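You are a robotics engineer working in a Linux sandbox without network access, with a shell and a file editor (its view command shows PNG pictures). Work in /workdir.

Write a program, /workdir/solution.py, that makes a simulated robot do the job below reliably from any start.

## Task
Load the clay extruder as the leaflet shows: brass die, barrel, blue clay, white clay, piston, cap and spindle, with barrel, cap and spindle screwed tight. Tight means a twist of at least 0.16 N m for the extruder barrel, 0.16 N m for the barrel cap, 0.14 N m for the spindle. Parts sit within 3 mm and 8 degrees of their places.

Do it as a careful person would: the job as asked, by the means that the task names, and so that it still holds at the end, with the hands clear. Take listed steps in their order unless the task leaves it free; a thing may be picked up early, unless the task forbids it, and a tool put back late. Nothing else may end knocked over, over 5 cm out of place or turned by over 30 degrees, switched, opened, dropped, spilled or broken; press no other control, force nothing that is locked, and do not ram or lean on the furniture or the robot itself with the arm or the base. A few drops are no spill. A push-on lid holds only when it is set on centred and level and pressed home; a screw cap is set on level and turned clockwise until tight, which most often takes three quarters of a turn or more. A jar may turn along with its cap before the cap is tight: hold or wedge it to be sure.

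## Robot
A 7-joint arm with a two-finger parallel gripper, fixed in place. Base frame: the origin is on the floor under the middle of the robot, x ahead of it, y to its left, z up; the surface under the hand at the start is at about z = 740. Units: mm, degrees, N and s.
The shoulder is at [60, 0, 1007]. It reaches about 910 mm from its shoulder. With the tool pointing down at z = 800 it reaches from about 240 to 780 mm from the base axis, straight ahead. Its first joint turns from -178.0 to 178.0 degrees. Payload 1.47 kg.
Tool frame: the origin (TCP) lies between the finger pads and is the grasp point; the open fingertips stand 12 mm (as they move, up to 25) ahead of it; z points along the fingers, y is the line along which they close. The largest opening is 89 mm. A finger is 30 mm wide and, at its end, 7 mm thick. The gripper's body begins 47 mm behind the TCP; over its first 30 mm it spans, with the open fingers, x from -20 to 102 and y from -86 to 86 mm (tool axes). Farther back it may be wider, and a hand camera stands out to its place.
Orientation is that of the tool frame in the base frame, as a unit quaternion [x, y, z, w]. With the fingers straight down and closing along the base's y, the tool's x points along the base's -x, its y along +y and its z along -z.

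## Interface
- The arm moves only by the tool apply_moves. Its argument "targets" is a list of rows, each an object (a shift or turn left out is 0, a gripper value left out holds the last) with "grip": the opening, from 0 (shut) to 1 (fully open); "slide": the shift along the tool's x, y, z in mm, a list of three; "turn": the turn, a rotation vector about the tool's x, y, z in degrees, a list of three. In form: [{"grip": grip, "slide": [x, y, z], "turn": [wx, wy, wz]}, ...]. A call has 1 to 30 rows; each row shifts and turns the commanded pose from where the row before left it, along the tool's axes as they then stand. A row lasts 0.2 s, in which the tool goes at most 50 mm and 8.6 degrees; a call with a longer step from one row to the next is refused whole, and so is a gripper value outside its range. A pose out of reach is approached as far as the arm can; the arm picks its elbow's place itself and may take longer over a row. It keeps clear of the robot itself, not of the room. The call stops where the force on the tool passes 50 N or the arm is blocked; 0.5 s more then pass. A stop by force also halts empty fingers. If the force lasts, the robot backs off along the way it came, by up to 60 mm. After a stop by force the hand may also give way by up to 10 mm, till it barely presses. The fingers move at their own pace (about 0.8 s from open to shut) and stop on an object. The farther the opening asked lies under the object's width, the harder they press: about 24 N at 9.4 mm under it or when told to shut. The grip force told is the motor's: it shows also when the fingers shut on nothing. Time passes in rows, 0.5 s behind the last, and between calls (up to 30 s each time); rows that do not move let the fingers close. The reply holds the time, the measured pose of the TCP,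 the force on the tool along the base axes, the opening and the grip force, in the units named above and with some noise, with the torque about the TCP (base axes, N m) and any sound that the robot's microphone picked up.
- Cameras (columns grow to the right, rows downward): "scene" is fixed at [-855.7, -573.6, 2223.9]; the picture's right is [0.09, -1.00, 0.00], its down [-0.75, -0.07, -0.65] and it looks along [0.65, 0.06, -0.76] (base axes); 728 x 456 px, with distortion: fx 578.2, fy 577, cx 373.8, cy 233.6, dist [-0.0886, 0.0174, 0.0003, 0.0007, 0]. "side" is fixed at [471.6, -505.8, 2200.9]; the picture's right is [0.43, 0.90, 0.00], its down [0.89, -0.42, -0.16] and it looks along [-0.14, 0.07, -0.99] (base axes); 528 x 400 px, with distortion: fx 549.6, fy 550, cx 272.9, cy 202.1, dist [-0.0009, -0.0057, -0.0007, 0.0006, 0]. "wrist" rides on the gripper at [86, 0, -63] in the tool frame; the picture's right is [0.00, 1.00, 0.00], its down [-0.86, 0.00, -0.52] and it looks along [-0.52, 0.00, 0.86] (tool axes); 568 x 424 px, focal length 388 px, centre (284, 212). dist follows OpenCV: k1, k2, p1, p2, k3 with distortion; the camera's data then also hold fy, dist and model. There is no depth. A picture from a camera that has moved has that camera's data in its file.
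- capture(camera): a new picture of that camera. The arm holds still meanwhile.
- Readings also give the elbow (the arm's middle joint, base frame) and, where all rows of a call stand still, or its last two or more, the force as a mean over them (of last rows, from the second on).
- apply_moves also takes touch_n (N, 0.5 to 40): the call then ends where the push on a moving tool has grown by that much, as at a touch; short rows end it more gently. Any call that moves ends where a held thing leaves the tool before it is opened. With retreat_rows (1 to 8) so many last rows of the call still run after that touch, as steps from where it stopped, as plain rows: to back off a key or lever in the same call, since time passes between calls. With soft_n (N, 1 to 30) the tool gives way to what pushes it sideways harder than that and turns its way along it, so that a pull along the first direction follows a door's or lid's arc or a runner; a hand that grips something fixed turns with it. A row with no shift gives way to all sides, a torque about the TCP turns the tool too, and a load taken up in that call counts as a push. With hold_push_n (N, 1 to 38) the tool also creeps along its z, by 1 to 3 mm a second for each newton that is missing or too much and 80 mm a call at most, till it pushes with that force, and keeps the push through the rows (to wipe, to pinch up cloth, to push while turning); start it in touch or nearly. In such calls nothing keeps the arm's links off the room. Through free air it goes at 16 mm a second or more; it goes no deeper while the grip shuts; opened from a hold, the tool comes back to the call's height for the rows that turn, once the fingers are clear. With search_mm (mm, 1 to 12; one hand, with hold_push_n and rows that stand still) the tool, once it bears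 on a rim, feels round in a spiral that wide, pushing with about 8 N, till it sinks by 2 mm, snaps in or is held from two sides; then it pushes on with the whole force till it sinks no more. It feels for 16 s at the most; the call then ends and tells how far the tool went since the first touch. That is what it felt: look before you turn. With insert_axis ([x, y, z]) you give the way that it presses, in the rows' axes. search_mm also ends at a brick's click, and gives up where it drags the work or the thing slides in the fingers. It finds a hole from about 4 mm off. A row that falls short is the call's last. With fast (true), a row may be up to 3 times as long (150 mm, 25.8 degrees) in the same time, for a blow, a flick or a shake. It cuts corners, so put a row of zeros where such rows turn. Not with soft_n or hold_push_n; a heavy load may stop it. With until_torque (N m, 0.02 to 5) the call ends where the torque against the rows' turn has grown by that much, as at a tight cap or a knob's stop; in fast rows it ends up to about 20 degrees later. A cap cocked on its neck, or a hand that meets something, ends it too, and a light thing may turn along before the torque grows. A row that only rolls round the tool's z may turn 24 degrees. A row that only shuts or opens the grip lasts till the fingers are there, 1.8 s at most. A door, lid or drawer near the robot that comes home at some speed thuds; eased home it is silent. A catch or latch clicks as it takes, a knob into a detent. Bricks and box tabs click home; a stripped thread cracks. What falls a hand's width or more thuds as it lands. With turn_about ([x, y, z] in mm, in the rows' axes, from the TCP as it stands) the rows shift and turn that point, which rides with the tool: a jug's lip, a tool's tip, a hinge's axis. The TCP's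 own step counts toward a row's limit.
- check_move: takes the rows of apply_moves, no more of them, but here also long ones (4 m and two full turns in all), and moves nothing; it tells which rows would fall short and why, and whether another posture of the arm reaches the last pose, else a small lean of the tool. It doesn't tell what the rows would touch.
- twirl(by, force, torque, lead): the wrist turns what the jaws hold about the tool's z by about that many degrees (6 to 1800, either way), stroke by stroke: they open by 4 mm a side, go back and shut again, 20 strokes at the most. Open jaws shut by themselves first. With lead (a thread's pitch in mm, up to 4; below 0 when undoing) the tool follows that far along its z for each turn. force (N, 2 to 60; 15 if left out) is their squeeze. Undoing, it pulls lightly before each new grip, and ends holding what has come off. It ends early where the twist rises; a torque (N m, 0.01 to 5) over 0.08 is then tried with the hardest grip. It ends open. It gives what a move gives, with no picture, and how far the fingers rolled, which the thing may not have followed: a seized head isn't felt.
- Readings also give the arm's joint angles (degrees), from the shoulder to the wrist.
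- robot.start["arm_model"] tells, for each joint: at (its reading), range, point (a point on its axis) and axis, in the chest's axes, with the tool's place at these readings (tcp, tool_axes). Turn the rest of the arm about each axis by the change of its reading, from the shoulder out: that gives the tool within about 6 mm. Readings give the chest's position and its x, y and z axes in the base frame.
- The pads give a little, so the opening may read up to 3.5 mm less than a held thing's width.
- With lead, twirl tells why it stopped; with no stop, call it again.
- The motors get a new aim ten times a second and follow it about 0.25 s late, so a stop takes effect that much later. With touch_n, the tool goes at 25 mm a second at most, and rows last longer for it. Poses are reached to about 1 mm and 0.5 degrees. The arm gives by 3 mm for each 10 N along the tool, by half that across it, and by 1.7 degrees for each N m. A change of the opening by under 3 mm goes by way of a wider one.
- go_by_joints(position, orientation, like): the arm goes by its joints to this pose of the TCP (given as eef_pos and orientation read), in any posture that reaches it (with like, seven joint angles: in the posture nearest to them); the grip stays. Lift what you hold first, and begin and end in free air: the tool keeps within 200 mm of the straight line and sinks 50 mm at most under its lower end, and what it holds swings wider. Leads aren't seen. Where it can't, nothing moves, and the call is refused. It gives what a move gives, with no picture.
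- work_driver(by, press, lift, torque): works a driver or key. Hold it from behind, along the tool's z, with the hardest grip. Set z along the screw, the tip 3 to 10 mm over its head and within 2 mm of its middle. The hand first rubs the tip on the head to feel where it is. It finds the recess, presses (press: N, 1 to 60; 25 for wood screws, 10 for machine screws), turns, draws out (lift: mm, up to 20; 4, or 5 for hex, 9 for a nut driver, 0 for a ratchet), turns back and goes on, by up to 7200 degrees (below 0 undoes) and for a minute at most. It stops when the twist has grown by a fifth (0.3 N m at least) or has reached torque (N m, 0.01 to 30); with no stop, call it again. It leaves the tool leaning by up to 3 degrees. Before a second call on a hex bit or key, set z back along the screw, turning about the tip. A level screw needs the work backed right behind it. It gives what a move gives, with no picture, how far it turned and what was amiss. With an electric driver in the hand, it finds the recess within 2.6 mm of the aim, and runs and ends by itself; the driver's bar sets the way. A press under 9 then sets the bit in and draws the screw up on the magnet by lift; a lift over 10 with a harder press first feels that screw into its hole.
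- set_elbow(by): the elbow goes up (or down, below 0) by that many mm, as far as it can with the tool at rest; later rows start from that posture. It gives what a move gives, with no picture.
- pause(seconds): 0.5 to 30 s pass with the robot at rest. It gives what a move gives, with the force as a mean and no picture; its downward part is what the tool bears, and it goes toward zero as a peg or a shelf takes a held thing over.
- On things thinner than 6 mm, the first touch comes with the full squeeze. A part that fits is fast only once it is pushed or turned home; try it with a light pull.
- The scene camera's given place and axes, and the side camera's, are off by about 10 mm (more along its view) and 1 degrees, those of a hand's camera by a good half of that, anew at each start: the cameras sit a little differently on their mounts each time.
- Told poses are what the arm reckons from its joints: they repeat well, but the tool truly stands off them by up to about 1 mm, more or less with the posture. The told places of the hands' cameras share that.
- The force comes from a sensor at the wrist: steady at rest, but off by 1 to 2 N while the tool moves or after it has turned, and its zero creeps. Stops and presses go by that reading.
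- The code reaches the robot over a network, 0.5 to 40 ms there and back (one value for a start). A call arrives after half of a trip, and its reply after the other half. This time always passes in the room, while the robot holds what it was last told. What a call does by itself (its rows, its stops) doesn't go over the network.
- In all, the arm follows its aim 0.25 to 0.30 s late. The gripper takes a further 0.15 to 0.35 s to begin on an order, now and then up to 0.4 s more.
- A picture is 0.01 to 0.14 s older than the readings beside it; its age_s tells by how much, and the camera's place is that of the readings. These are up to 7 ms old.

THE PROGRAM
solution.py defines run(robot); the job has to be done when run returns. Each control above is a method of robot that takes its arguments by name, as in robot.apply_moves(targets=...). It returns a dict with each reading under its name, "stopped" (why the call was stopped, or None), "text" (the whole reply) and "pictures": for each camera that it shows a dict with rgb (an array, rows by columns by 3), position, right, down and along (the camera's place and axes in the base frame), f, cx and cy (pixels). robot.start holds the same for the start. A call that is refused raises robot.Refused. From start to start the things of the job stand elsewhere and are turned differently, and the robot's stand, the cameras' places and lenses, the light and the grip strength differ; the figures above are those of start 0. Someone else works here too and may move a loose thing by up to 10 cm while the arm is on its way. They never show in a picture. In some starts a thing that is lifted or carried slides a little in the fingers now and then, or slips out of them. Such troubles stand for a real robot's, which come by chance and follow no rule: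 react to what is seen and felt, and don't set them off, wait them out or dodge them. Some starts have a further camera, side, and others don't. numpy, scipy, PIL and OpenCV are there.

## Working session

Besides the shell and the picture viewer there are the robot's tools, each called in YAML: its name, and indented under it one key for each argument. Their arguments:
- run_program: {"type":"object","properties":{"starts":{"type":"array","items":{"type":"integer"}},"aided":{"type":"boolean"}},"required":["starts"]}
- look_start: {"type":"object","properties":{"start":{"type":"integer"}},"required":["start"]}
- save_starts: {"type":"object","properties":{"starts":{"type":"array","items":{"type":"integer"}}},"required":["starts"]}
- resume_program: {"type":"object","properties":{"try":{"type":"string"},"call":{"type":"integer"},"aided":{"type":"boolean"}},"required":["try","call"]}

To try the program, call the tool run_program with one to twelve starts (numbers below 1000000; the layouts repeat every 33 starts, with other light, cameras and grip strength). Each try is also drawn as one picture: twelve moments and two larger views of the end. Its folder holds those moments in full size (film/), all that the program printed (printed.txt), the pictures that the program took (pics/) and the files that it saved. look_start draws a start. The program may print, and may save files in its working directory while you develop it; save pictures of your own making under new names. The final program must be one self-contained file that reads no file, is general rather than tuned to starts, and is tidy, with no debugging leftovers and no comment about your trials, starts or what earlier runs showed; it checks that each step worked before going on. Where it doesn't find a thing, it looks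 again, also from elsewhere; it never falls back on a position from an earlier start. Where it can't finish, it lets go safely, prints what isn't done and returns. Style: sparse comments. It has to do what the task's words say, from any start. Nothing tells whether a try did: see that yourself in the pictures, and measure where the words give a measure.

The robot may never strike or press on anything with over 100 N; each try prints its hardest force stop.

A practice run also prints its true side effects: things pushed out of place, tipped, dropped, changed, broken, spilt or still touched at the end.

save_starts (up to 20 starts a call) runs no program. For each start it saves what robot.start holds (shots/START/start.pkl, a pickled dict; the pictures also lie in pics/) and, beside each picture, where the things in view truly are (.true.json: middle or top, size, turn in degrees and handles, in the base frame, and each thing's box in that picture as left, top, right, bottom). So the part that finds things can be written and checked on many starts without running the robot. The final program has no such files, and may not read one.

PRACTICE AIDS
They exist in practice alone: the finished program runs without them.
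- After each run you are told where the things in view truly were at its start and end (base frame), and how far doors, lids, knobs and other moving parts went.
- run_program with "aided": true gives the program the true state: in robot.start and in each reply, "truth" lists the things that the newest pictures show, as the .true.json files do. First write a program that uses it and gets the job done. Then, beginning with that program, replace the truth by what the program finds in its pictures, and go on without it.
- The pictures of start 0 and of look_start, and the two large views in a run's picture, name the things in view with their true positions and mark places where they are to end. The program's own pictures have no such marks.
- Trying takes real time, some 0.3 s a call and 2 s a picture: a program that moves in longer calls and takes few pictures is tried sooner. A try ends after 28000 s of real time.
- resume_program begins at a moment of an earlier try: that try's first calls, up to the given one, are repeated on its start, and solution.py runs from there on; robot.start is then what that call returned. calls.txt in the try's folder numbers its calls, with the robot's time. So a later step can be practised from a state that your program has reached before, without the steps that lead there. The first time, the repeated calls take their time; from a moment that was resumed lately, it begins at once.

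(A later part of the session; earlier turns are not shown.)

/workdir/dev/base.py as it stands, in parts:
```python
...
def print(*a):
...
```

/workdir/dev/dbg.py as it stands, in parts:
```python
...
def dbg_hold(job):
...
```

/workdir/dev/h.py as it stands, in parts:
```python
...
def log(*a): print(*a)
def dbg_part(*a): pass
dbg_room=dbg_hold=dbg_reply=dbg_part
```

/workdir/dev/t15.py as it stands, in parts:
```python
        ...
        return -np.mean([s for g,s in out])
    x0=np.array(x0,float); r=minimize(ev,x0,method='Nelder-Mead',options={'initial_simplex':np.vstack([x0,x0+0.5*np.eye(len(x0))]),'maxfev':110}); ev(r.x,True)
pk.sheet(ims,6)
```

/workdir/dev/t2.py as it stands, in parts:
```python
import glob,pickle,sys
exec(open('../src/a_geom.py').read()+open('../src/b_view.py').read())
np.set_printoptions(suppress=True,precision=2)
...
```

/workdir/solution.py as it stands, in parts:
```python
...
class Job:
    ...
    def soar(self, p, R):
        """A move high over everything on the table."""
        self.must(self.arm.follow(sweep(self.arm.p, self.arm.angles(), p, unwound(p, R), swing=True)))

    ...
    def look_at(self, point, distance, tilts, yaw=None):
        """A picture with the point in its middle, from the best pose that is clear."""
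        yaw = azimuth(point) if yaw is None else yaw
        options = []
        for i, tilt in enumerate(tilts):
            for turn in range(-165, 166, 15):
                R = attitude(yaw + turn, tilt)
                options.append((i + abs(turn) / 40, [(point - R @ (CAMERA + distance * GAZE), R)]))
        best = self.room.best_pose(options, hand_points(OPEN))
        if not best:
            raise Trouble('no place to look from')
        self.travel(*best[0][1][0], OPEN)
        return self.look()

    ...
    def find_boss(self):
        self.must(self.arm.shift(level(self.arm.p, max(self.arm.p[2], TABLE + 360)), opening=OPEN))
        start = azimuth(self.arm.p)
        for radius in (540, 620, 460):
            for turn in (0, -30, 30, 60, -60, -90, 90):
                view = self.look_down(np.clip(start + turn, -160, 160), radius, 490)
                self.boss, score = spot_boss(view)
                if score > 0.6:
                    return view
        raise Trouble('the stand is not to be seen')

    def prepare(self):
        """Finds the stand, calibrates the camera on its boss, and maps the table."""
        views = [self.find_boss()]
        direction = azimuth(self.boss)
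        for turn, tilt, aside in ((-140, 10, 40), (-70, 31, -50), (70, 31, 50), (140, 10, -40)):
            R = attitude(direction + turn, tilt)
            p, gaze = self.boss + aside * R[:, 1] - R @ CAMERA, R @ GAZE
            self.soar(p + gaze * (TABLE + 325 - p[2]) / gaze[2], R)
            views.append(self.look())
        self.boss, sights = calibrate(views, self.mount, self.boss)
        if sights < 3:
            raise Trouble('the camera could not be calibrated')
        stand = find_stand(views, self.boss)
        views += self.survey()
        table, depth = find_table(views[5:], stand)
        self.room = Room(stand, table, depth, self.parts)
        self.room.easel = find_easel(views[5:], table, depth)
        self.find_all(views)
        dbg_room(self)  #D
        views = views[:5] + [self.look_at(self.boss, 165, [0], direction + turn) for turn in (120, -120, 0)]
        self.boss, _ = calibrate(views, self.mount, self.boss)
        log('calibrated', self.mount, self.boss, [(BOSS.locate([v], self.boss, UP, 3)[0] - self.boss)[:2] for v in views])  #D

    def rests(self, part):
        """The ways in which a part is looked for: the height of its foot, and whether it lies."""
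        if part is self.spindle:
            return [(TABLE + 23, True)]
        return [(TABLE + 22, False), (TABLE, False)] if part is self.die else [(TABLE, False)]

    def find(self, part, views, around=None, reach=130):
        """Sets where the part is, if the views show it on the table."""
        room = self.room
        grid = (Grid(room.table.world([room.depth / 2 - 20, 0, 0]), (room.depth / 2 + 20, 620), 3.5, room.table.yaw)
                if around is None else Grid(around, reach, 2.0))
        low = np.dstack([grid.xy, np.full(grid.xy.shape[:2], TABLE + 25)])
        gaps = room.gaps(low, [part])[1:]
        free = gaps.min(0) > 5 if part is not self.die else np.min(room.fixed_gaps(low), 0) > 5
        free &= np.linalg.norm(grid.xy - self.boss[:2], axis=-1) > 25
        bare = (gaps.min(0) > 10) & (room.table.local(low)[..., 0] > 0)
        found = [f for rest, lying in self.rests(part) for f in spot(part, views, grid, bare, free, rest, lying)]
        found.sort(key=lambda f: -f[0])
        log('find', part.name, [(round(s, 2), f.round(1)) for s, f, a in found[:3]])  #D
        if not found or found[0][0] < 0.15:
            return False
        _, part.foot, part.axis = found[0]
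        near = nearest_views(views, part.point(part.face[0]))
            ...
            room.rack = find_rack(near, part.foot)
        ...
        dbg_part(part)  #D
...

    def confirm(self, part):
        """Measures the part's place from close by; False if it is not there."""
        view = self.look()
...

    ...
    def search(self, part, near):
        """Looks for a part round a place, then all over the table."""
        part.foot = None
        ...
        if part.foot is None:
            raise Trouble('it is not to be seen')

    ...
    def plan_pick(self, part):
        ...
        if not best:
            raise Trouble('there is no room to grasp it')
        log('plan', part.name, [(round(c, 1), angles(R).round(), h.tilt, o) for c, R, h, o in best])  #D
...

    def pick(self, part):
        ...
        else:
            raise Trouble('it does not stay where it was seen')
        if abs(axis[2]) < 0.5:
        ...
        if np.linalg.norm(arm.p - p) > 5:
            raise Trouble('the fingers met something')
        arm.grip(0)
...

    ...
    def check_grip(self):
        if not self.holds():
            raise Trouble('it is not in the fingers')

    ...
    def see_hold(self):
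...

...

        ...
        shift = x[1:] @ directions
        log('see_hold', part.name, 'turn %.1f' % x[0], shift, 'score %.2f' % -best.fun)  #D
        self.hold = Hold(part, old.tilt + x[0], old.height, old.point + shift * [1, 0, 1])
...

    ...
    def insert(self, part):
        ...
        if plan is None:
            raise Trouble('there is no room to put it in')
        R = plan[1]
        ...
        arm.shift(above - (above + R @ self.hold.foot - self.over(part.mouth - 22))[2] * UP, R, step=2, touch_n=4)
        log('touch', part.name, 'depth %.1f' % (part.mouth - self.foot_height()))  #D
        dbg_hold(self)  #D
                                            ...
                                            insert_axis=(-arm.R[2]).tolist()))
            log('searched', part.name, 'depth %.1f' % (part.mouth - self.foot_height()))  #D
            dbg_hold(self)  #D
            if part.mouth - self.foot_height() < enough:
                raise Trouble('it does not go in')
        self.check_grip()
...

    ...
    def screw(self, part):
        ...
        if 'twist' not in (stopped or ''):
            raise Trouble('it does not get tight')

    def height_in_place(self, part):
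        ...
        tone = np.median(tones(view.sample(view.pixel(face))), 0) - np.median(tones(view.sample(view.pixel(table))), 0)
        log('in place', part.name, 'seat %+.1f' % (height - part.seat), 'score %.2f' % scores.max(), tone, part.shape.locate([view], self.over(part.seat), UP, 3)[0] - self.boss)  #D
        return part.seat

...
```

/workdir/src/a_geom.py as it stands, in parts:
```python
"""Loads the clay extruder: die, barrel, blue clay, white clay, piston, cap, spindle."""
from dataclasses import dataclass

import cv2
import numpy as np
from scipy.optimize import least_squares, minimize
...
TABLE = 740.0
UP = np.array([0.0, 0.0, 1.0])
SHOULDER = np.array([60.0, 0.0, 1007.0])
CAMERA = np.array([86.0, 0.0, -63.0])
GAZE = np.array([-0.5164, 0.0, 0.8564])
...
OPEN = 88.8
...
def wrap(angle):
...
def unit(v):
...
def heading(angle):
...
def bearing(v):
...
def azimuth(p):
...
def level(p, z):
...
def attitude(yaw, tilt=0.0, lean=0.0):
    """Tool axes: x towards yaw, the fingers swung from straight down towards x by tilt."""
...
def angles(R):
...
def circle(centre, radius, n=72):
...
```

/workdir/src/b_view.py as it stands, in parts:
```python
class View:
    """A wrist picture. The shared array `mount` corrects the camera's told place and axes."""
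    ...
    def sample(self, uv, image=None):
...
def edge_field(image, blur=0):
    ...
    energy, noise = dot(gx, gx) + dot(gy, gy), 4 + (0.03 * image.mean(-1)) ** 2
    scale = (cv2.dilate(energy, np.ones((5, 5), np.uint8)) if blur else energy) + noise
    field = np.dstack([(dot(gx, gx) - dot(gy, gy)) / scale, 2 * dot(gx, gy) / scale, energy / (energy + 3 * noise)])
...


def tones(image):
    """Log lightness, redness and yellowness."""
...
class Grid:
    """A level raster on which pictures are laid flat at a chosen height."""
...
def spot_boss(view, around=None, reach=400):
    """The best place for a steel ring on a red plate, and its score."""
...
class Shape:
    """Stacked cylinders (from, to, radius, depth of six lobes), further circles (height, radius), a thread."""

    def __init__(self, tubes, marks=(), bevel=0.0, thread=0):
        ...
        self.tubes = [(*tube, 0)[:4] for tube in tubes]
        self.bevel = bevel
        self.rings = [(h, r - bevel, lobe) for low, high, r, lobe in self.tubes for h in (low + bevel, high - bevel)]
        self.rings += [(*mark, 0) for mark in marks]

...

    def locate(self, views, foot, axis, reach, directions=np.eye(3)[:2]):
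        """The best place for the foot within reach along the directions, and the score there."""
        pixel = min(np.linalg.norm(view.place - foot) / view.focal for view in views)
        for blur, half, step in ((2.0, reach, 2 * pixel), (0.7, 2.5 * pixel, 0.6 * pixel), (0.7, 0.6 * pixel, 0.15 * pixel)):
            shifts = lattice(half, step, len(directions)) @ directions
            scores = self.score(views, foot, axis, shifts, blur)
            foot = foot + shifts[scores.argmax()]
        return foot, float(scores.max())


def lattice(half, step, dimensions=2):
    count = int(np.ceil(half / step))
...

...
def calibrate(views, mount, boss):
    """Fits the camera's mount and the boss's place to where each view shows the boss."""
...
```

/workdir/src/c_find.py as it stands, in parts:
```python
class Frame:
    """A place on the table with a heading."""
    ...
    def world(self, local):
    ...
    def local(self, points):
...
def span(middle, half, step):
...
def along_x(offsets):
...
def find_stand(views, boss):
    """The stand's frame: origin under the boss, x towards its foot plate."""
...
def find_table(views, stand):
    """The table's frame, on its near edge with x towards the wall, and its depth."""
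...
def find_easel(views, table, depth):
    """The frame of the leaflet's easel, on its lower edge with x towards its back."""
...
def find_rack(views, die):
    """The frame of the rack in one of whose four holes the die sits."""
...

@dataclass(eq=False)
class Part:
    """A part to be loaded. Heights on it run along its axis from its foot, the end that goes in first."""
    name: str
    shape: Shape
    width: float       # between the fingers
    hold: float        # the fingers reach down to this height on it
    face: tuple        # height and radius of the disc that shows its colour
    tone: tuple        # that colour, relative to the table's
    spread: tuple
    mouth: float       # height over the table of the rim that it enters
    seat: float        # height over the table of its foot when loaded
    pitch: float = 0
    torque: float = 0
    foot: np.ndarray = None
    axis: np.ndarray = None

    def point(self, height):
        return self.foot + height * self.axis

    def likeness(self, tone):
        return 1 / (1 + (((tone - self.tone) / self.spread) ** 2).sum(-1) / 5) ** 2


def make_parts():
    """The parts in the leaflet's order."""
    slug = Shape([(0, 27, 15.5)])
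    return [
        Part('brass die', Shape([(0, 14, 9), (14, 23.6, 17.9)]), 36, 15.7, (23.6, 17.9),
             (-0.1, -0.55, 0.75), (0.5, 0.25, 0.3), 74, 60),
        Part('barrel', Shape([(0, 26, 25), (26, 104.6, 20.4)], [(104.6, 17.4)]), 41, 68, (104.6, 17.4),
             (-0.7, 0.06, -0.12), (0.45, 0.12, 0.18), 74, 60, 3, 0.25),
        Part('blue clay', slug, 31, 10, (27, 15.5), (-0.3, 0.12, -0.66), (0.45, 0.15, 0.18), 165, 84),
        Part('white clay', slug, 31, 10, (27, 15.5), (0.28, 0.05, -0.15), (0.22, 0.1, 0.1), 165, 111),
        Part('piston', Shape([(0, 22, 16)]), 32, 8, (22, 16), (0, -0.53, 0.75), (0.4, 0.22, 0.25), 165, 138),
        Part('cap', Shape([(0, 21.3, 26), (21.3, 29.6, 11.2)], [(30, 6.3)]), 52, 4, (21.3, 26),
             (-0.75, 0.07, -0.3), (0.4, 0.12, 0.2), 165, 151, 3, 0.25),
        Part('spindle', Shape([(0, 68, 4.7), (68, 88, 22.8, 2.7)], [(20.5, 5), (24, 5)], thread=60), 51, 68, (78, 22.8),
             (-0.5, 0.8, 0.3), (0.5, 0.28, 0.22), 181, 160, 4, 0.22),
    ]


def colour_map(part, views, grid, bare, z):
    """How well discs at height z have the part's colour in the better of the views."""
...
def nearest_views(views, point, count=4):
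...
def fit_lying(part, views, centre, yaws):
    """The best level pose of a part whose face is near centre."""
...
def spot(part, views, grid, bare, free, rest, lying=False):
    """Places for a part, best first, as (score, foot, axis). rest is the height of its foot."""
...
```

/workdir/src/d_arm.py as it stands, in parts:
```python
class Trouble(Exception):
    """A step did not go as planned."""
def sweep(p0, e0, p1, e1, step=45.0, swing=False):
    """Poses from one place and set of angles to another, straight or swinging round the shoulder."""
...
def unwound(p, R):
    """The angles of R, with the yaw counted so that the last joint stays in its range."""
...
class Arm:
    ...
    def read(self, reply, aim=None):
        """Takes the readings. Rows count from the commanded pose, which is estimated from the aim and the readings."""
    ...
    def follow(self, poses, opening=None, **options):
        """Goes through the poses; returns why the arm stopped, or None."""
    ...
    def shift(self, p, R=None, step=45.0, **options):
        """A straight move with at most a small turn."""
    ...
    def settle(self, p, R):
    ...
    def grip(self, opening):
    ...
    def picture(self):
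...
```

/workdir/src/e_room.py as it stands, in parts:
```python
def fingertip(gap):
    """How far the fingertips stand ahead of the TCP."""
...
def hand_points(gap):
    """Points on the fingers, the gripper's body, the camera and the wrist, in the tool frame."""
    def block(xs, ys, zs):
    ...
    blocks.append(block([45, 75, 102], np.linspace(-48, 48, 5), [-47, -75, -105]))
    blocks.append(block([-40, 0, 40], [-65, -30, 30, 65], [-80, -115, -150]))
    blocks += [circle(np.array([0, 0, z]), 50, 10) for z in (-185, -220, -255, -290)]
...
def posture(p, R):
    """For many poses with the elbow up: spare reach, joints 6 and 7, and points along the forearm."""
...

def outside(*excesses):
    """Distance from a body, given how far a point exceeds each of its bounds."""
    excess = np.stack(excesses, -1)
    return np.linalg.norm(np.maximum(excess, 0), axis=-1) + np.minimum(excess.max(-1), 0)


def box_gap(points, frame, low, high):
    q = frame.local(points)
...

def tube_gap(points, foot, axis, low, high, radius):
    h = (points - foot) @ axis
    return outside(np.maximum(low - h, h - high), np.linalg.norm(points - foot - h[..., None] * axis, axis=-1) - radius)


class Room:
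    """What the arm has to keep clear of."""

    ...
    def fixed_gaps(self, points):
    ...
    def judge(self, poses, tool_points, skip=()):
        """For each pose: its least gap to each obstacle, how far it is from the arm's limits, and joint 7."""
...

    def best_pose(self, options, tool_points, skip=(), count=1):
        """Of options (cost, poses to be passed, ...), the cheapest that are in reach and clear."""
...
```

View /workdir/pics/v.png

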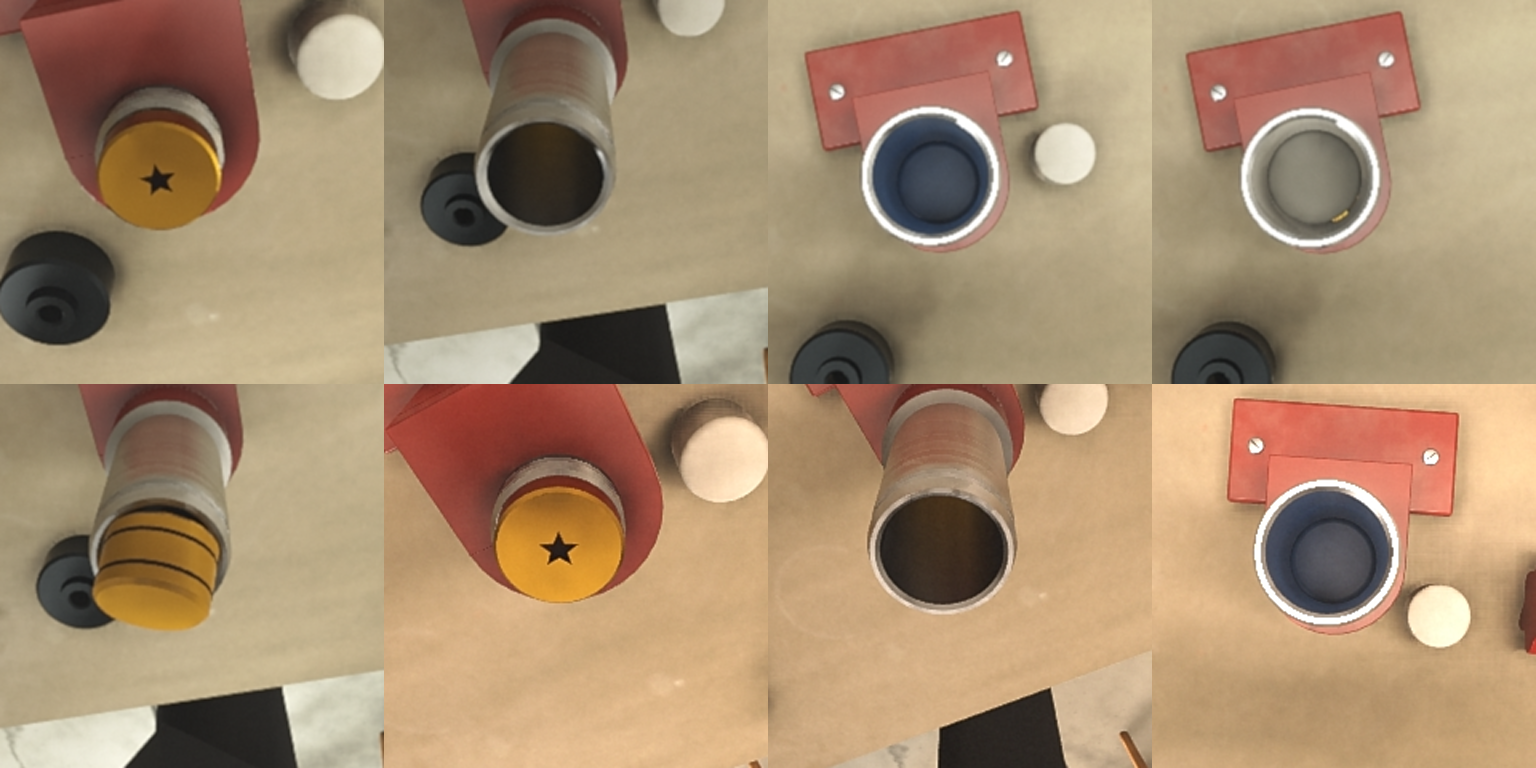

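```bash
cd /workdir; cp -r src src_v1; python3 - <<'E'
def sub(f,a,b):
    s=open(f).read(); assert s.count(a)==1,(f,a,s.count(a)); open(f,'w').write(s.replace(a,b))
def between(f,a,b,new):
    s=open(f).read(); i=s.index(a); j=s.index(b,i) if b else len(s); open(f,'w').write(s[:i]+new+s[j:])
f='src/b_view.py'
between(f,'    def locate(','def lattice','''    def locate(self, views, foot, axis, reach, directions=np.eye(3)[:2]):
        """The best place for the foot within reach along the directions, and the score there."""
        pixel = min(np.linalg.norm(view.place - foot) / view.focal for view in views)
        for blur, half, step in ((1.2, reach, 1.2 * pixel), (0.7, 2 * pixel, 0.5 * pixel), (0.7, 0.5 * pixel, 0.15 * pixel)):
            shifts = lattice(half, step, len(directions)) @ directions
            scores = self.score(views, foot, axis, shifts, blur)
            foot = foot + shifts[scores.argmax()]
        return foot, float(scores.max())


''')
sub(f,'''    """Stacked cylinders (from, to, radius, depth of six lobes), further circles (height, radius), a thread."""''','''    """Stacked cylinders (from, to, radius, depth of six lobes) with further circles (height, radius) on them."""''')
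sub(f,'''        self.bevel = bevel
''','''        self.bevel, self.length = bevel, tubes[-1][1]
''')
sub(f,'''    scale = (cv2.dilate(energy, np.ones((5, 5), np.uint8)) if blur else energy) + noise''','''    scale = (cv2.dilate(energy, np.ones((5, 5), np.uint8)) if blur else energy) + noise''')
f='src/c_find.py'
between(f,'@dataclass','def colour_map','''@dataclass(eq=False)
class Part:
    """A part to be loaded. Heights on it run along its axis from its foot, the end that goes in first."""
    name: str
    shape: Shape
    width: float       # between the fingers
    hold: float        # the fingers reach down to this height on it
    waist: float       # the height at which it is taken when it lies
    face: tuple        # height and radius of the disc that shows its colour
    tone: tuple        # that colour, relative to the table's
    spread: tuple
    mouth: float       # height over the table of the rim that it enters
    entry: float       # how far it goes in without turning
    seat: float        # height over the table of its foot when loaded
    pitch: float = 0
    torque: float = 0
    foot: np.ndarray = None
    axis: np.ndarray = None

    def point(self, height):
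        return self.foot + height * self.axis

    def lies(self):
        return abs(self.axis[2]) < 0.7

    def likeness(self, tone):
        return 1 / (1 + (((tone - self.tone) / self.spread) ** 2).sum(-1) / 5) ** 2


def make_parts():
    """The parts in the leaflet's order."""
    die = Shape([(0, 14, 9), (13.8, 24, 17.9)], bevel=0.6)
    barrel = Shape([(0, 26, 25.2), (26, 104.4, 20.8)], [(103.5, 17.3)], 0.2)
    slug = Shape([(0, 27, 15.7)], bevel=0.6)
    piston = Shape([(0, 22, 16)], [(5.2, 16), (16.8, 16)], 0.65)
    cap = Shape([(0, 21.4, 26), (21.4, 29.4, 11.3)], [(23.6, 24.2), (29.4, 6.5)], 0.1)
    spindle = Shape([(0, 68, 4.7), (68, 88, 22.8, 2.7)], [(20.5, 5), (24, 5)], thread=60)
    return [
        Part('brass die', die, 36, 15.7, 19, (23.6, 17.5), (-0.1, -0.55, 0.75), (0.5, 0.25, 0.3), 74, 14, 60),
        Part('barrel', barrel, 41, 68, 68, (104, 17.3), (-0.7, 0.06, -0.12), (0.45, 0.12, 0.18), 74, 5, 60, 3, 0.25),
        Part('blue clay', slug, 31, 10, 16, (26.4, 15.1), (-0.3, 0.12, -0.66), (0.45, 0.15, 0.18), 165, 81, 84),
        Part('white clay', slug, 31, 10, 16, (26.4, 15.1), (0.28, 0.05, -0.15), (0.22, 0.1, 0.1), 165, 54, 111),
        Part('piston', piston, 32, 10, 14, (21.4, 15.4), (0, -0.53, 0.75), (0.4, 0.22, 0.25), 165, 27, 138),
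        Part('cap', cap, 52, 4, 13, (21.4, 26), (-0.75, 0.07, -0.3), (0.4, 0.12, 0.2), 165, 5, 151, 3, 0.25),
        Part('spindle', spindle, 51, 68, 78, (78, 22.8), (-0.5, 0.8, 0.3), (0.5, 0.28, 0.22), 181, 4, 160, 4, 0.22),
    ]


''')
f='src/e_room.py'
sub(f,'block([-40, 0, 40], [-65, -30, 30, 65], [-80, -115, -150]))','block([-44, 44], np.linspace(-44, 44, 5), [-78, -115, -150]))\n    blocks.append(block([-25, 0, 25], [-65, 65], [-78, -115, -150]))')
between(f,'def outside','def box_gap','''def outside(*excesses):
    """Distance from a body, given how far a point exceeds each of its bounds."""
    return np.sqrt(sum(np.maximum(e, 0) ** 2 for e in excesses)) + np.minimum(np.maximum.reduce(excesses), 0)


''')
between(f,'def tube_gap','class Room','''def tube_gap(points, foot, axis, low, high, radius):
    q = points - foot
    h = q @ axis
    return outside(np.maximum(low - h, h - high), np.sqrt(np.abs(np.einsum('...i,...i', q, q) - h * h)) - radius)


''')
between(f,'    def best_pose',None,'''    def best(self, options, tool_points, skip=()):
        """Yields those of the options (cost, poses to be passed, ...) that are in reach and clear, cheapest first."""
        options, rated = sorted(options, key=lambda option: option[0]), []
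        while options or rated:
            if rated and (not options or rated[0][0] < options[0][0] + 1):
                yield rated.pop(0)
                continue
            batch, options = options[:36], options[36:]
            gaps, ease, _ = self.judge([pose for option in batch for pose in option[1]], tool_points, skip)
            gaps, ease = gaps.reshape(len(batch), -1, gaps.shape[-1]).min(1), ease.reshape(len(batch), -1).min(1)
            risk = 3 * np.exp(-np.maximum(gaps, 0) / 6).sum(1) + 2 * np.exp(-np.maximum(ease, 0) / 20)
            rated += [(cost + risk[i], *rest) for i, (cost, *rest) in enumerate(batch) if gaps[i].min() > 0.5 and ease[i] > 0]
            rated.sort(key=lambda option: option[0])
''')
E
cat > src/f_job.py <<'E'


class Hold:
    """How a part sits in the fingers: its axis passes a point of the tool frame at a height on the part.

    Tilting the tool by `tilt` sets the part upright.
    """

    def __init__(self, part, tilt, height, point, width=None):
        self.part, self.tilt, self.height, self.width = part, wrap(tilt), height, width or part.width
        self.point = np.array(point, float)
        self.axis = np.array([np.sin(np.radians(tilt)), 0, -np.cos(np.radians(tilt))])
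        self.across = np.cross(self.axis, [0, 1, 0])
        self.foot = self.point - height * self.axis

    def moved(self, shift, turn=0):
        return Hold(self.part, self.tilt + turn, self.height, self.point + shift, self.width)

    def protrusion(self):
        """How far the foot stands out beyond the fingers."""
        return min((np.array([x, 0, fingertip(self.width)]) - self.foot) @ self.axis for x in (-15, 15))

    def fit_to_insert(self):
        if self.part.name == 'spindle':
            return self.width == self.part.width and -85 < self.tilt < 0
        return abs(self.tilt) < 45 and self.protrusion() > self.part.hold - (2.5 if not self.part.pitch else 9)

    def points(self):
        plane = np.array([self.across, [0, 1, 0]])
        rings = [self.foot + h * self.axis + circle(0, r + lobe, 8)[:, :2] @ plane for h, r, lobe in self.part.shape.rings]
        return np.vstack(rings + [hand_points(self.width)])


def standing_grasps(part):
    """Holds on a part that stands on either end, each with its cost and the attitudes that give it."""
    upright = part.axis[2] > 0
    for tilt in (0, 8, -8, 16, -16, 24, -24, 32, -32, 40) if upright else (60, -30):
        x = -np.clip(tilt / 3, -10, 10)
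        rise = 5 * np.cos(np.radians(tilt)) + (15 - abs(x)) * abs(np.sin(np.radians(tilt)))
        height = part.hold + rise if upright else part.shape.length - 3 - rise
        hold = Hold(part, tilt if upright else tilt + 180, height, (x, 0, fingertip(part.width) - 5))
        yield hold, abs(tilt) / 10, [attitude(azimuth(part.foot) + turn, tilt) for turn in range(-170, 171, 10)]


def lying_grasps(part):
    """The same for a lying part. The spindle may be taken by its knob or by its rod."""
    def grasp(side, tilt, lean, height, width, x, back):
        R = attitude(bearing(part.axis) + 90 - 90 * side, tilt, lean)
        axis = R.T @ part.axis
        return Hold(part, np.degrees(np.arctan2(axis[0], -axis[2])), height, (x, 0, fingertip(width) - back), width), R

    ways = []
    if part.name == 'spindle':
        for side in (-1, 1):
            ways += [(abs(tilt - 45) / 30 + abs(lean) / 10, side, tilt, lean, part.waist, part.width, 0, 8 if lean else 12)
                     for tilt in (45, 30, 15, 0, -15, -30) for lean in (0, 12, -12, 22, -22)]
            ways += [(3 + abs(lean) / 20, side, side * tilt, lean, 48, 10, 0, 10)
                     for tilt in (0, 15, 30) for lean in (0, 15, -15, 30, -30)]
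    else:
        ways += [(abs(lean) / 10, side, tilt, lean, part.waist, part.width, -tilt / 8, 6)
                 for side, tilt in ((-1, 60), (1, -30)) for lean in (0, 10, -10)]
        ways += [(8, side, tilt, 0, part.waist, part.width, -tilt / 8, 6) for side in (-1, 1) for tilt in (0, 20, -20)]
    for cost, *way in ways:
        hold, R = grasp(*way)
        yield hold, cost, [R]


class Job:
    def __init__(self, robot):
        self.robot, self.arm = robot, Arm(robot)
        self.mount = np.zeros(6)
        self.parts = make_parts()
        self.die, self.barrel, self.spindle = self.parts[0], self.parts[1], self.parts[-1]
        self.loaded, self.hold, self.room, self.boss = [], None, None, None

    # Moving

    def must(self, stopped):
        if stopped:
            raise Trouble(stopped)

    def soar(self, p, R):
        """A move high over everything on the table."""
        self.must(self.arm.follow(sweep(self.arm.p, self.arm.angles(), p, unwound(p, R), swing=True)))

    def route(self, p, R, opening=None):
        points = self.hold.points() if self.hold else hand_points(max(self.arm.gap, opening or 0))
        return self.room.route(self.arm, p, R, points, [self.hold.part] if self.hold else [])

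    def travel(self, p, R, opening=None):
        self.must(self.arm.follow(self.route(p, R, opening), opening))

    def go_to_first(self, options, failure, opening=None):
        """Goes to the first pose of the first option (cost, poses, ...) that has a clear way, and returns the option."""
        for option in islice(options, 8):
            try:
                way = self.route(*option[1][0], opening)
            except Trouble:
                continue
            self.must(self.arm.follow(way, opening))
            return option
        raise Trouble(failure)

    def over(self, height):
        return level(self.boss, TABLE + height)

    # Looking

    def look(self):
        return View(self.arm.picture(), self.mount, np.inf if self.hold else self.arm.gap)

    def look_down(self, direction, radius, height, tilt=31):
        R = attitude(direction, tilt)
        p = level(SHOULDER + radius * heading(direction), TABLE + height) - R @ CAMERA
        self.travel(p, R, OPEN) if self.room else self.soar(p, R)
        return self.look()

    def look_at(self, point, distance, tilts, yaw=None):
        """A picture with the point in its middle, from the best pose that is clear."""
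        yaw = azimuth(point) if yaw is None else yaw
        options = []
        for i, tilt in enumerate(tilts):
            for turn in range(-165, 166, 15):
                R = attitude(yaw + turn, tilt)
                options.append((i + abs(turn) / 40, [(point - R @ (CAMERA + distance * GAZE), R)]))
        self.go_to_first(self.room.best(options, hand_points(OPEN)), 'there is no place to look from', OPEN)
        return self.look()

    def survey(self):
        direction, radius = azimuth(self.boss), np.linalg.norm((self.boss - SHOULDER)[:2])
        step = np.degrees(185 / radius)
        return ([self.look_down(direction + k * step, np.clip(radius - 20, 470, 600), 470) for k in (2, 1, 0, -1, -2)]
                + [self.look_down(direction + k * step, np.clip(radius + 70, 560, 660), 490, 47)
                   for k in (-2.1, -1.3, -0.4, 0.4, 1.3, 2.1)])

    def find_boss(self):
        self.must(self.arm.shift(level(self.arm.p, max(self.arm.p[2], TABLE + 360)), opening=OPEN))
        start = azimuth(self.arm.p)
        for radius in (540, 620, 460):
            for turn in (0, -30, 30, 60, -60, -90, 90):
                view = self.look_down(np.clip(start + turn, -160, 160), radius, 490)
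                self.boss, score = spot_boss(view)
                if score > 0.6:
                    return view
        raise Trouble('the stand is not to be seen')

    def prepare(self):
        """Finds the stand, calibrates the camera on its boss, and maps the table."""
        views = [self.find_boss()]
        direction = azimuth(self.boss)
        for turn, tilt, aside in ((-140, 10, 40), (-70, 31, -50), (70, 31, 50), (140, 10, -40)):
            R = attitude(direction + turn, tilt)
            p, gaze = self.boss + aside * R[:, 1] - R @ CAMERA, R @ GAZE
            self.soar(p + gaze * (TABLE + 325 - p[2]) / gaze[2], R)
            views.append(self.look())
        self.boss, sights = calibrate(views, self.mount, self.boss)
        if sights < 3:
            raise Trouble('the camera could not be calibrated')
        stand = find_stand(views, self.boss)
        views += self.survey()
        table, depth = find_table(views[5:], stand)
        self.room = Room(stand, table, depth, self.parts)
        self.room.easel = find_easel(views[5:], table, depth)
        self.find_all(views)
        dbg_room(self)  #D
        views = views[:5] + [self.look_at(self.boss, 165, [0], direction + turn) for turn in (120, -120, 0)]
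        self.boss, _ = calibrate(views, self.mount, self.boss)
        log('calibrated', self.mount, self.boss)  #D

    def rests(self, part):
        """The ways in which a part is looked for: the height of its foot, and whether it lies."""
        if part is self.spindle:
            return [(TABLE + 23, True)]
        return [(TABLE + 22, False), (TABLE, False)] if part is self.die else [(TABLE, False)]

    def find(self, part, views, around=None, reach=130):
        """Sets where the part is, if the views show it on the table."""
        room = self.room
        grid = (Grid(room.table.world([room.depth / 2 - 20, 0, 0]), (room.depth / 2 + 20, 620), 3.5, room.table.yaw)
                if around is None else Grid(around, reach, 2.5))
        low = np.dstack([grid.xy, np.full(grid.xy.shape[:2], TABLE + 25)])
        gaps = room.gaps(low, [part])[1:]
        free = gaps.min(0) > 5 if part is not self.die else np.min(room.fixed_gaps(low), 0) > 5
        free &= np.linalg.norm(grid.xy - self.boss[:2], axis=-1) > 25
        bare = (gaps.min(0) > 10) & (room.table.local(low)[..., 0] > 0)
        found = [f for rest, lying in self.rests(part) for f in spot(part, views, grid, bare, free, rest, lying)]
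        found.sort(key=lambda f: -f[0])
        log('find', part.name, [(round(float(s), 2), f.round(1)) for s, f, a in found[:3]])  #D
        if not found or found[0][0] < 0.18:
            return False
        _, part.foot, part.axis = found[0]
        near = nearest_views(views, part.point(part.face[0]))
        if part is self.spindle and box_gap(level(part.point(78), TABLE + 4), room.stand, (31, -59, 0), (84, 59, 8)) < 0:
            part.foot, part.axis, _ = fit_lying(part, near, part.point(78) + 8 * UP, span(bearing(part.axis), 8, 4))
        if part is self.die and part.foot[2] > TABLE + 10 and (room.rack is None or abs(room.rack.local(part.foot)[1]) > 4
                                                              or abs(room.rack.local(part.foot)[0] % 50 - 25) > 4):
            room.rack = find_rack(near, part.foot)
            holes = room.rack.world(np.pad(along_x([-75, -25, 25, 75]), ((0, 0), (0, 1))))
            room.other_dies = [hole for hole in holes if np.linalg.norm((hole - part.foot)[:2]) > 25]
        dbg_part(part)  #D
        return True

    def confirm(self, part):
        """Measures the part's place from close by; False if it is not there."""
        view = self.look()
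        if part.lies():
            foot, axis, edges = fit_lying(part, [view], part.point(part.face[0]), span(bearing(part.axis), 6, 3))
        else:
            axis, (foot, edges) = part.axis, part.shape.locate([view], part.foot, part.axis, 8)
        log('confirm', part.name, '%.2f' % edges, foot - part.foot)  #D
        if edges > 0.2:
            part.foot, part.axis = foot, axis
        dbg_part(part)  #D
        return edges > 0.2

    def find_all(self, views):
        loose = [self.parts[i] for i in (0, 2, 4, 3, 5, 1, 6) if self.parts[i] not in self.loaded]
        for part in loose:
            part.foot = None
        for part in loose:
            self.find(part, views)

    def search(self, part, near):
        """Looks for a part round a place, then all over the table."""
        part.foot = None
        if near is not None:
            near = level(near, TABLE + 30)
            views = [self.look_at(near, 380, [31, 45, 15], azimuth(near) + turn) for turn in (-60, 60, 0)]
            if self.find(part, views, near, 200):
                return
        self.find_all(self.survey())
        if part.foot is None:
            raise Trouble('it is not to be seen')

    # Picking up and putting down

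    def insertions(self, hold):
        """The poses from which a held part can be put in, best first."""
        options = []
        for turn in range(-170, 171, 10):
            R = attitude(azimuth(self.boss) + turn, hold.tilt)
            p = self.over(hold.part.mouth + 28) - R @ hold.foot
            low = p - (28 + min(hold.part.entry, 5)) * UP + (0 if hold.part.pitch else 17) * UP
            options.append((abs(turn) / 200, [(p, R), (low, R), (low - 60 * R[:, 2], R)]))
        return self.room.best(options, hand_points(hold.width + 16), [hold.part])

    def grasps(self, part):
        """The grasps that are clear, best first, as (cost, poses, hold, opening)."""
        groups, after = {}, {}
        for hold, cost, attitudes in (lying_grasps if part.lies() else standing_grasps)(part):
            key = round(hold.tilt), hold.fit_to_insert()
            if key not in after:
                insertion = next(self.insertions(hold), None) if key[1] else None
                after[key] = insertion[0] if insertion else 5
            for R in attitudes:
                p = part.foot - R @ hold.foot
                poses = [(p - back * R[:, 2], R) for back in (70, 45, 25, 10, 0)] + [(p + 30 * UP, R)]
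                for play, extra in ((16, 0), (8, 1.2)):
                    total = cost + after[key] + extra + abs(wrap(angles(R)[0] - azimuth(p))) / 300
                    groups.setdefault(hold.width + play, []).append((total, poses, hold, hold.width + play))
        return merge(*[self.room.best(options, hand_points(opening), [part]) for opening, options in groups.items()],
                     key=lambda option: option[0])

    def reach_in(self, p, R):
        """Brings the open fingers along their length to a grasp."""
        arm = self.arm
        near = p - min(45, (p - arm.p) @ R[:, 2]) * R[:, 2]
        arm.follow([(near, R)] * 2 + [(p + t * (near - p), R) for t in (0.5, 0.25, 0.1, 0)], touch_n=6)
        if np.linalg.norm(arm.p - p) > 3:
            arm.shift(arm.p - 50 * R[:, 2])
            raise Trouble('the fingers met something')

    def pick(self, part):
        arm = self.arm
        for _ in range(4):
            expected, axis = part.foot, part.axis
            grasps = self.grasps(part)
            best = next(grasps, None)
            if best is None:
                raise Trouble('there is no room to grasp it')
            _, poses, hold, opening = self.go_to_first(chain([best], grasps), 'there is no way to it', best[3])
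            log('plan', part.name, '%.1f' % _, angles(poses[0][1]).round(), 'theta %.0f' % hold.tilt, opening)  #D
            if abs(arm.gap - opening) > 3:
                arm.grip(opening)
            if self.confirm(part):
                break
            self.search(part, expected)
        else:
            raise Trouble('it does not stay where it was seen')
        R = poses[0][1]
        if part.lies():
            R = attitude(*(angles(R) + [np.clip(wrap(bearing(part.axis) - bearing(axis)), -7, 7), 0, 0]))
        self.reach_in(part.foot - R @ hold.foot, R)
        arm.grip(0)
        self.hold = hold.moved((arm.R.T @ (part.point(hold.height) - arm.p) - hold.point) * [1, 0, 1])
        self.check_grip()
        dbg_hold(self)  #D
        self.see_offset()
        self.must(arm.shift(arm.p + 30 * UP, step=10))
        self.check_grip()

    def holds(self):
        return self.hold is not None and -7 < self.arm.gap - self.hold.width < 3

    def check_grip(self):
        if not self.holds():
            raise Trouble('it is not in the fingers')

    def release(self):
        arm = self.arm
        arm.grip(arm.gap + 16)
        self.hold = None
        self.must(arm.shift(arm.p - 60 * arm.R[:, 2], step=15))

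    def put_down(self):
        """Sets the held part on a free spot: upright if the hold allows that, else lying with its foot outward."""
        arm, room, hold, part = self.arm, self.room, self.hold, self.hold.part
        upright = part is not self.spindle and -42 < hold.tilt < 65
        tilt = hold.tilt if upright else hold.tilt - 90 * np.sign(hold.tilt)
        spots = room.table.world([(x, y, 20) for x in np.arange(80, room.depth - 150, 40) for y in np.arange(-400, 401, 40)])
        options = []
        for place, space in zip(spots, room.gaps(spots, [part])[1:].min(0)):
            radius = np.linalg.norm((place - SHOULDER)[:2])
            for turn in range(-150, 151, 30) if space > 50 and 380 < radius < 680 else ():
                R = attitude(azimuth(place) + turn, tilt)
                p = level(place - R @ hold.point, TABLE + 8 - (hold.points() @ R[2]).min())
                astray = turn if upright else wrap(bearing(-R @ hold.axis) - azimuth(place))
                cost = abs(astray) / 60 + abs(radius - 520) / 150 + np.linalg.norm(p - arm.p) / 500 - min(space, 130) / 30
                options.append((cost, [(p + 25 * UP, R), (p, R), (p - 60 * R[:, 2], R)]))
        _, poses = self.go_to_first(room.best(options, hold.points(), [part]), 'there is no place to put it down')
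        self.check_grip()
        arm.shift(poses[1][0] - 14 * UP, step=2.5, touch_n=3)
        foot, axis = arm.p + arm.R @ hold.foot, arm.R @ hold.axis
        part.foot, part.axis = (level(foot, TABLE), UP) if upright else (level(foot, TABLE + girth(part)), unit(level(axis, 0)))
        log('put down', part.name, part.foot, part.axis)  #D
        self.release()

    # Putting in

    def fit_hold(self, view, holds, shifts, blur):
        """For each hold and shift in the tool frame, how well the view shows the part there."""
        p, R = self.arm.p, self.arm.R
        return np.array([hold.part.shape.score([view], p + R @ hold.foot, R @ hold.axis, shifts @ R.T, blur) for hold in holds])

    def see_offset(self):
        """Measures where the fingers have closed on a part that still rests on its support."""
        steps = np.array([(a, b) for a in np.arange(-4, 4.1, 0.2) for b in np.arange(-0.9, 1, 0.3)])
        shifts = steps @ [unit(np.cross([0, 1, 0], self.arm.R[2])), [0, 1, 0]]
        scores = self.fit_hold(self.look(), [self.hold], shifts, 0.7)[0] - 0.006 * steps[:, 0] ** 2
        log('see_offset', self.hold.part.name, shifts[scores.argmax()], '%.2f' % scores.max())  #D
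        self.hold = self.hold.moved(shifts[scores.argmax()] * [1, 0, 1])
        dbg_hold(self)  #D

    def see_slide(self):
        """Measures how far the part has slid and swung in the fingers."""
        view, hold = self.look(), self.hold
        directions = np.array([-hold.axis, hold.across, [0, 1, 0]])
        weights = np.array([0.001, 0.002, 0.004, 0.004] if hold.part is self.spindle else [0.004, 0.002, 0.02, 0.004])

        def misfit(x):
            return weights @ np.abs(x) - self.fit_hold(view, [hold.moved(0, x[0])], x[None, 1:] @ directions, 0.7)[0, 0]

        turns = np.arange(-36, 37, 3.0)
        steps = np.array([(a, b, 0) for a in np.arange(-6, 18, 0.6) for b in np.arange(-8, 8.1, 1.0)])
        scores = self.fit_hold(view, [hold.moved(0, turn) for turn in turns], steps @ directions, 2.0)
        scores -= weights[0] * np.abs(turns)[:, None] + np.abs(steps) @ weights[1:]
        i, j = np.unravel_index(scores.argmax(), scores.shape)
        best = min((minimize(misfit, x, method='Nelder-Mead', options={
            'initial_simplex': np.vstack([x, x + np.diag([1.5, 0.6, 0.5, 0.4])]), 'xatol': 0.05, 'fatol': 1e-3})
            for x in (np.zeros(4), np.append(turns[i], steps[j]))), key=lambda result: result.fun)
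        log('see_slide', hold.part.name, best.x, 'score %.2f' % -best.fun, 'null %.2f' % -misfit(np.zeros(4)))  #D
        self.hold = hold.moved(best.x[1:3] @ directions[:2], best.x[0])
        dbg_hold(self)  #D

    def depth(self):
        return TABLE + self.hold.part.mouth - (self.arm.p + self.arm.R @ self.hold.foot)[2]

    def insert(self, part):
        arm = self.arm
        for _ in range(3):
            tilt = self.hold.tilt
            _, poses = self.go_to_first(self.insertions(self.hold), 'there is no room to put it in')
            self.check_grip()
            self.see_slide()
            if not self.hold.fit_to_insert():
                raise Trouble('it has slid in the fingers')
            if abs(self.hold.tilt - tilt) < 6:
                break
        R = attitude(angles(poses[0][1])[0], self.hold.tilt)
        rim = self.over(part.mouth) - R @ self.hold.foot
        above = rim + (16 if part is self.barrel else 8) * UP
        self.must(arm.shift(above, R, step=8))
        arm.settle(above, R)
        dbg_hold(self)  #D
        wanted = part.entry if part.pitch else min(part.entry, self.hold.protrusion())
        arm.shift(rim - (wanted + 4) * UP, R, step=2, touch_n=4)
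        log('touch', part.name, 'depth %.1f of %.1f' % (self.depth(), wanted))  #D
        dbg_hold(self)  #D
        if self.holds() and self.depth() < wanted - (1.5 if part.pitch else 2.5):
            arm.read(self.robot.apply_moves(targets=[{}] * 5, hold_push_n=7, search_mm=4, insert_axis=(-arm.R[2]).tolist()))
            log('searched', part.name, 'depth %.1f' % self.depth())  #D
            dbg_hold(self)  #D
        self.check_grip()
        if self.depth() < wanted - 2.5:
            raise Trouble('it does not go in')
        part.foot, part.axis = self.over(part.mouth - min(self.depth(), part.entry)), UP

    def take_from_above(self, part, height, play):
        """Sets the open fingers round a part on the extruder's axis, with their tips at that height on it."""
        hold = Hold(part, 0, height, (0, 0, fingertip(part.width)))
        options = []
        for turn in range(-90, 91, 15):
            R = attitude(azimuth(self.boss) + turn)
            p = part.foot - R @ hold.foot
            options.append((abs(turn) / 200, [(p + 60 * UP, R), (p + 20 * UP, R)]))
        opening = part.width + play
        _, poses = self.go_to_first(self.room.best(options, hand_points(opening), [part]), 'it is out of reach', opening)
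        R = poses[0][1]
        self.reach_in(part.foot - R @ hold.foot, R)
        self.arm.settle(part.foot - R @ hold.foot, R)
        return hold

    def screw(self, part):
        arm = self.arm
        if self.hold and (abs(self.hold.tilt) > 3 or abs(self.hold.foot[0]) > 2.5):
            self.release()
        if self.hold is None:
            self.take_from_above(part, part.hold - (8 if part is self.spindle else 0), 18)
        self.hold, start = None, arm.p[2]
        for _ in range(5):
            stopped = arm.read(self.robot.twirl(by=1800, torque=part.torque, lead=part.pitch))
            log('twirl', arm.reply['fingers rolled'], arm.reply['strokes'], 'down %.1f' % (start - arm.p[2]), stopped)  #D
            if stopped:
                break
        part.foot = part.foot + (arm.p[2] - start) * UP
        self.must(arm.shift(arm.p + 60 * UP, step=15))
        if 'twist' not in (stopped or ''):
            raise Trouble('it does not get tight')

    def seen_height(self, part):
        """The height of the part's foot if a picture shows it upright on the extruder's axis, else None."""
        sunk = part.entry > part.shape.length
        view = self.look_at(self.over(max(part.mouth, part.seat + part.face[0])), 175, [31] if sunk else [0, 15])
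        if sunk:
            centre = self.over(part.seat + part.face[0])
            centre, score = Shape([(-0.1, 0, part.face[1])]).locate([view], centre, UP, 2)
            face, table = (np.median(tones(view.sample(view.pixel(ring))), 0)
                           for ring in (circle(centre, 9, 24), circle(self.over(0), 130, 60)))
            log('sunk', part.name, 'score %.2f' % score, (face - table).round(2).tolist(), centre - self.boss)  #D
            return part.seat
        side = np.array([unit(level(view.axes[:, 0], 0)), UP])
        foot, score = part.shape.locate([view], self.over((part.seat + part.mouth) / 2), UP, 16, side * [[0.15], [1]])
        log('in place', part.name, 'seat %+.1f' % (foot[2] - TABLE - part.seat), 'score %.2f' % score)  #D
        return part.seat

    def bring(self, part):
        """Takes the part in a hold in which it can be put in, laying it down in between if need be."""
        for _ in range(4):
            self.pick(part)
            if self.hold.fit_to_insert() and next(self.insertions(self.hold), None):
                return
            self.put_down()
        raise Trouble('it cannot be held so that it goes in')

    def load(self, part):
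        near = None
        for _ in range(6):
            try:
                if self.holds():
                    self.must(self.arm.shift(self.arm.p + 25 * UP, step=8))
                    self.put_down()
                if part.foot is None:
                    self.search(part, near)
                self.bring(part)
                self.insert(part)
                self.screw(part) if part.pitch else self.release()
                part.foot = self.over(part.seat)
                self.seen_height(part)
                self.loaded.append(part)
                dbg_part(part)  #D
                return
            except (Trouble, self.robot.Refused) as trouble:
                failure = trouble
                log('TROUBLE', part.name, trouble)  #D
                if not self.holds():
                    near = self.arm.p if self.hold or part.foot is None else part.foot
                    if self.hold:
                        self.release()
                    part.foot = None
        raise Trouble(failure)


def run(robot):
    job = Job(robot)
    job.prepare()
    for part in job.parts:
        job.load(part)
E
python3 - <<'E'
def sub(f,a,b):
    s=open(f).read(); assert s.count(a)==1,(f,a,s.count(a)); open(f,'w').write(s.replace(a,b))
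sub('/workdir/src/a_geom.py','from dataclasses import dataclass\n','from dataclasses import dataclass\nfrom heapq import merge\nfrom itertools import chain, islice\n')
sub('/workdir/src/c_find.py','def make_parts','''def girth(part):
    """The height of a lying part's axis."""
    return 23.2 if part.name == 'barrel' else max(tube[2] for tube in part.shape.tubes)


def make_parts''')
E
cat > dev/t11.py <<'E'
exec(open('/workdir/dev/h.py').read())
NAMES=['brass die','extruder barrel','blue clay slug','white clay slug','piston','barrel cap','spindle']
class Fake: pass
def teleport(self,poses,opening=None,**k):
    self.p,self.R=poses[-1]; self.aim=poses[-1]; self.reply={'joint angles':[0]*6+[posture(self.p[None],self.R[None])[2][0]]}
    if opening: self.gap=opening
    self.top=max(q[2] for q,_ in poses); self.n=len(poses)
Arm.follow=teleport; Arm.grip=lambda s,o: setattr(s,'gap',o or job.want)
Job.confirm=lambda s,p: True; Job.see_offset=Job.see_slide=Job.check_grip=lambda s: None
for k in map(int,sys.argv[1:]):
    d='/workdir/runs/015_start%d'%k
    V,b,T=survey(d); r=Fake(); r.start=pickle.load(open('/workdir/shots/%d/start.pkl'%k,'rb')); job=Job(r); job.boss=b
    st=find_stand(V[:5],b); job.room=Room(st,Frame(st.world([-200,0,0]),st.yaw),564,job.parts); L=T['leaflet']; job.room.easel=Frame(np.array(L['centre'])-96.5*heading(L['yaw']+90),L['yaw']+90)
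    R_=T['die rack']; job.room.rack=Frame(R_['centre'],R_['yaw']); job.room.other_dies=[level(T[n]['centre'],740) for n in('steel die','black die')]
    for p,n,l in zip(job.parts,NAMES,(24,105,27,27,22,30,88)):
        p.axis=-heading(T[n]['yaw']+90) if n=='spindle' else UP; p.foot=np.array(T[n]['centre'])-l/2*p.axis
        if n!='spindle': p.foot[2]=762 if n=='brass die' else 740
    print('---',k); job.arm.follow([(job.over(260),attitude(azimuth(b)))])
    for p in job.parts:
        t0=time.time(); job.want=p.width; out=[]; log=lambda *a: out.append(' '.join(map(str,a)))
        try:
            job.bring(p); _,poses=job.go_to_first(job.insertions(job.hold),'no insertion'); out.append('insert %s top %.0f'%(angles(poses[0][1])-[azimuth(b),0,0],job.arm.top))
            p.foot,p.axis=job.over(p.seat),UP; job.release()
            if p.pitch: job.take_from_above(p,p.hold,18); job.arm.shift(job.arm.p+60*UP)
            job.look=lambda: None; job.look_at(job.over(max(p.mouth,p.seat+p.face[0])),175,[31] if p.entry>p.shape.length else [0,15])
            if p.name=='spindle' or 'theta 0' not in out[0] or len(out)>2: print('  ',' | '.join(out),'%.1fs'%(time.time()-t0))
        except Trouble as e: print('   TROUBLE',p.name,e,out); job.hold=None
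        p.foot,p.axis=job.over(p.seat),UP
E
time python3 dev/t11.py 0 1 2 3 5 6 7 14 21 23 27 32
```

```text
--- 0
   plan white clay 4.0 [-134.   -8.    0.] theta -8 47 | insert [ 0. -8. -0.] top 970 1.0s
   plan spindle 2.4 [-132.   30.    0.] theta -60 67 | insert [ 70. -60.   0.] top 1032 0.4s
--- 1
   plan spindle 10.4 [ 36.   0. -15.] theta 90 26 | put down spindle [696.46 -28.31 762.8 ] [-0.86  0.51  0.  ] | plan spindle 2.4 [-30.  45.   0.] theta -45 67 | insert [ 90. -45.   0.] top 1035 2.4s
--- 2
   plan white clay 3.8 [177.  -8.   0.] theta -8 47 | insert [ 0. -8.  0.] top 970 1.0s
   plan spindle 5.8 [ 49.  15. -12.] theta -75 67 | insert [-80. -75.   0.] top 1031 1.4s
--- 3
   plan white clay 4.1 [-157.  -16.    0.] theta -16 47 | insert [ 50. -16.   0.] top 1082 1.7s
   plan spindle 5.9 [-140.   15.    0.] theta -75 67 | insert [-100.  -75.    0.] top 1030 0.3s
--- 5
   plan white clay 3.0 [151.  -8.   0.] theta -8 47 | insert [ 0. -8.  0.] top 970 0.7s
   plan spindle 2.1 [12. 45.  0.] theta -45 67 | insert [100. -45.   0.] top 1035 0.4s
--- 6
   plan brass die 4.7 [-63. -16.   0.] theta -16 52 | insert [  0. -16.   0.] top 908 1.0s
   plan spindle 2.9 [-75.  30.   0.] theta -60 67 | insert [ 90. -60.   0.] top 1032 0.5s
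--- 7
   plan spindle 2.4 [-48.  45.   0.] theta -45 67 | insert [-100.  -45.    0.] top 1035 0.4s
--- 14
   plan spindle 7.9 [ 48. -15.   0.] theta -105 67 | put down spindle [646.36  60.55 762.8 ] [-0.99 -0.1   0.  ] | plan spindle 5.1 [ 6. 15. 12.] theta -75 67 | insert [-80. -75.   0.] top 1031 1.1s
--- 21
   plan brass die 8.0 [95. 40.  0.] theta 40 52 | insert [60. 40.  0.] top 909 1.2s
   plan cap 2.2 [13.  8.  0.] theta 8 68 | insert [0. 8. 0.] top 961 0.4s
   plan spindle 2.0 [-14.  45.   0.] theta -45 67 | insert [110. -45.   0.] top 1035 0.3s
--- 23
   plan barrel 1.3 [39.  8.  0.] theta 8 57 | insert [0. 8. 0.] top 959 0.5s
   plan spindle 8.6 [42. -0.  0.] theta -90 26 | put down spindle [636.54 110.57 762.8 ] [-0.98 -0.19  0.  ] | plan spindle 5.2 [11. 15. 12.] theta -75 67 | insert [-90. -75.   0.] top 1031 1.1s
--- 27
   plan brass die 6.7 [-4. 24.  0.] theta 24 52 | insert [-60.  24.   0.] top 909 1.1s
   plan spindle 2.0 [98. 45.  0.] theta -45 67 | insert [110. -45.   0.] top 1035 0.4s
--- 32
   plan brass die 4.4 [133.   8.   0.] theta 8 52 | insert [0. 8. 0.] top 907 1.0s
   plan spindle 10.8 [144.  -0. -15.] theta -90 26 | put down spindle [290.28 549.07 762.8 ] [-0.39 -0.92  0.  ] | plan spindle 5.2 [ 67.  15. -12.] theta -75 67 | insert [100. -75.   0.] top 1031 1.0s
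real	0m56.184s
user	0m55.794s
sys	0m0.287s
```

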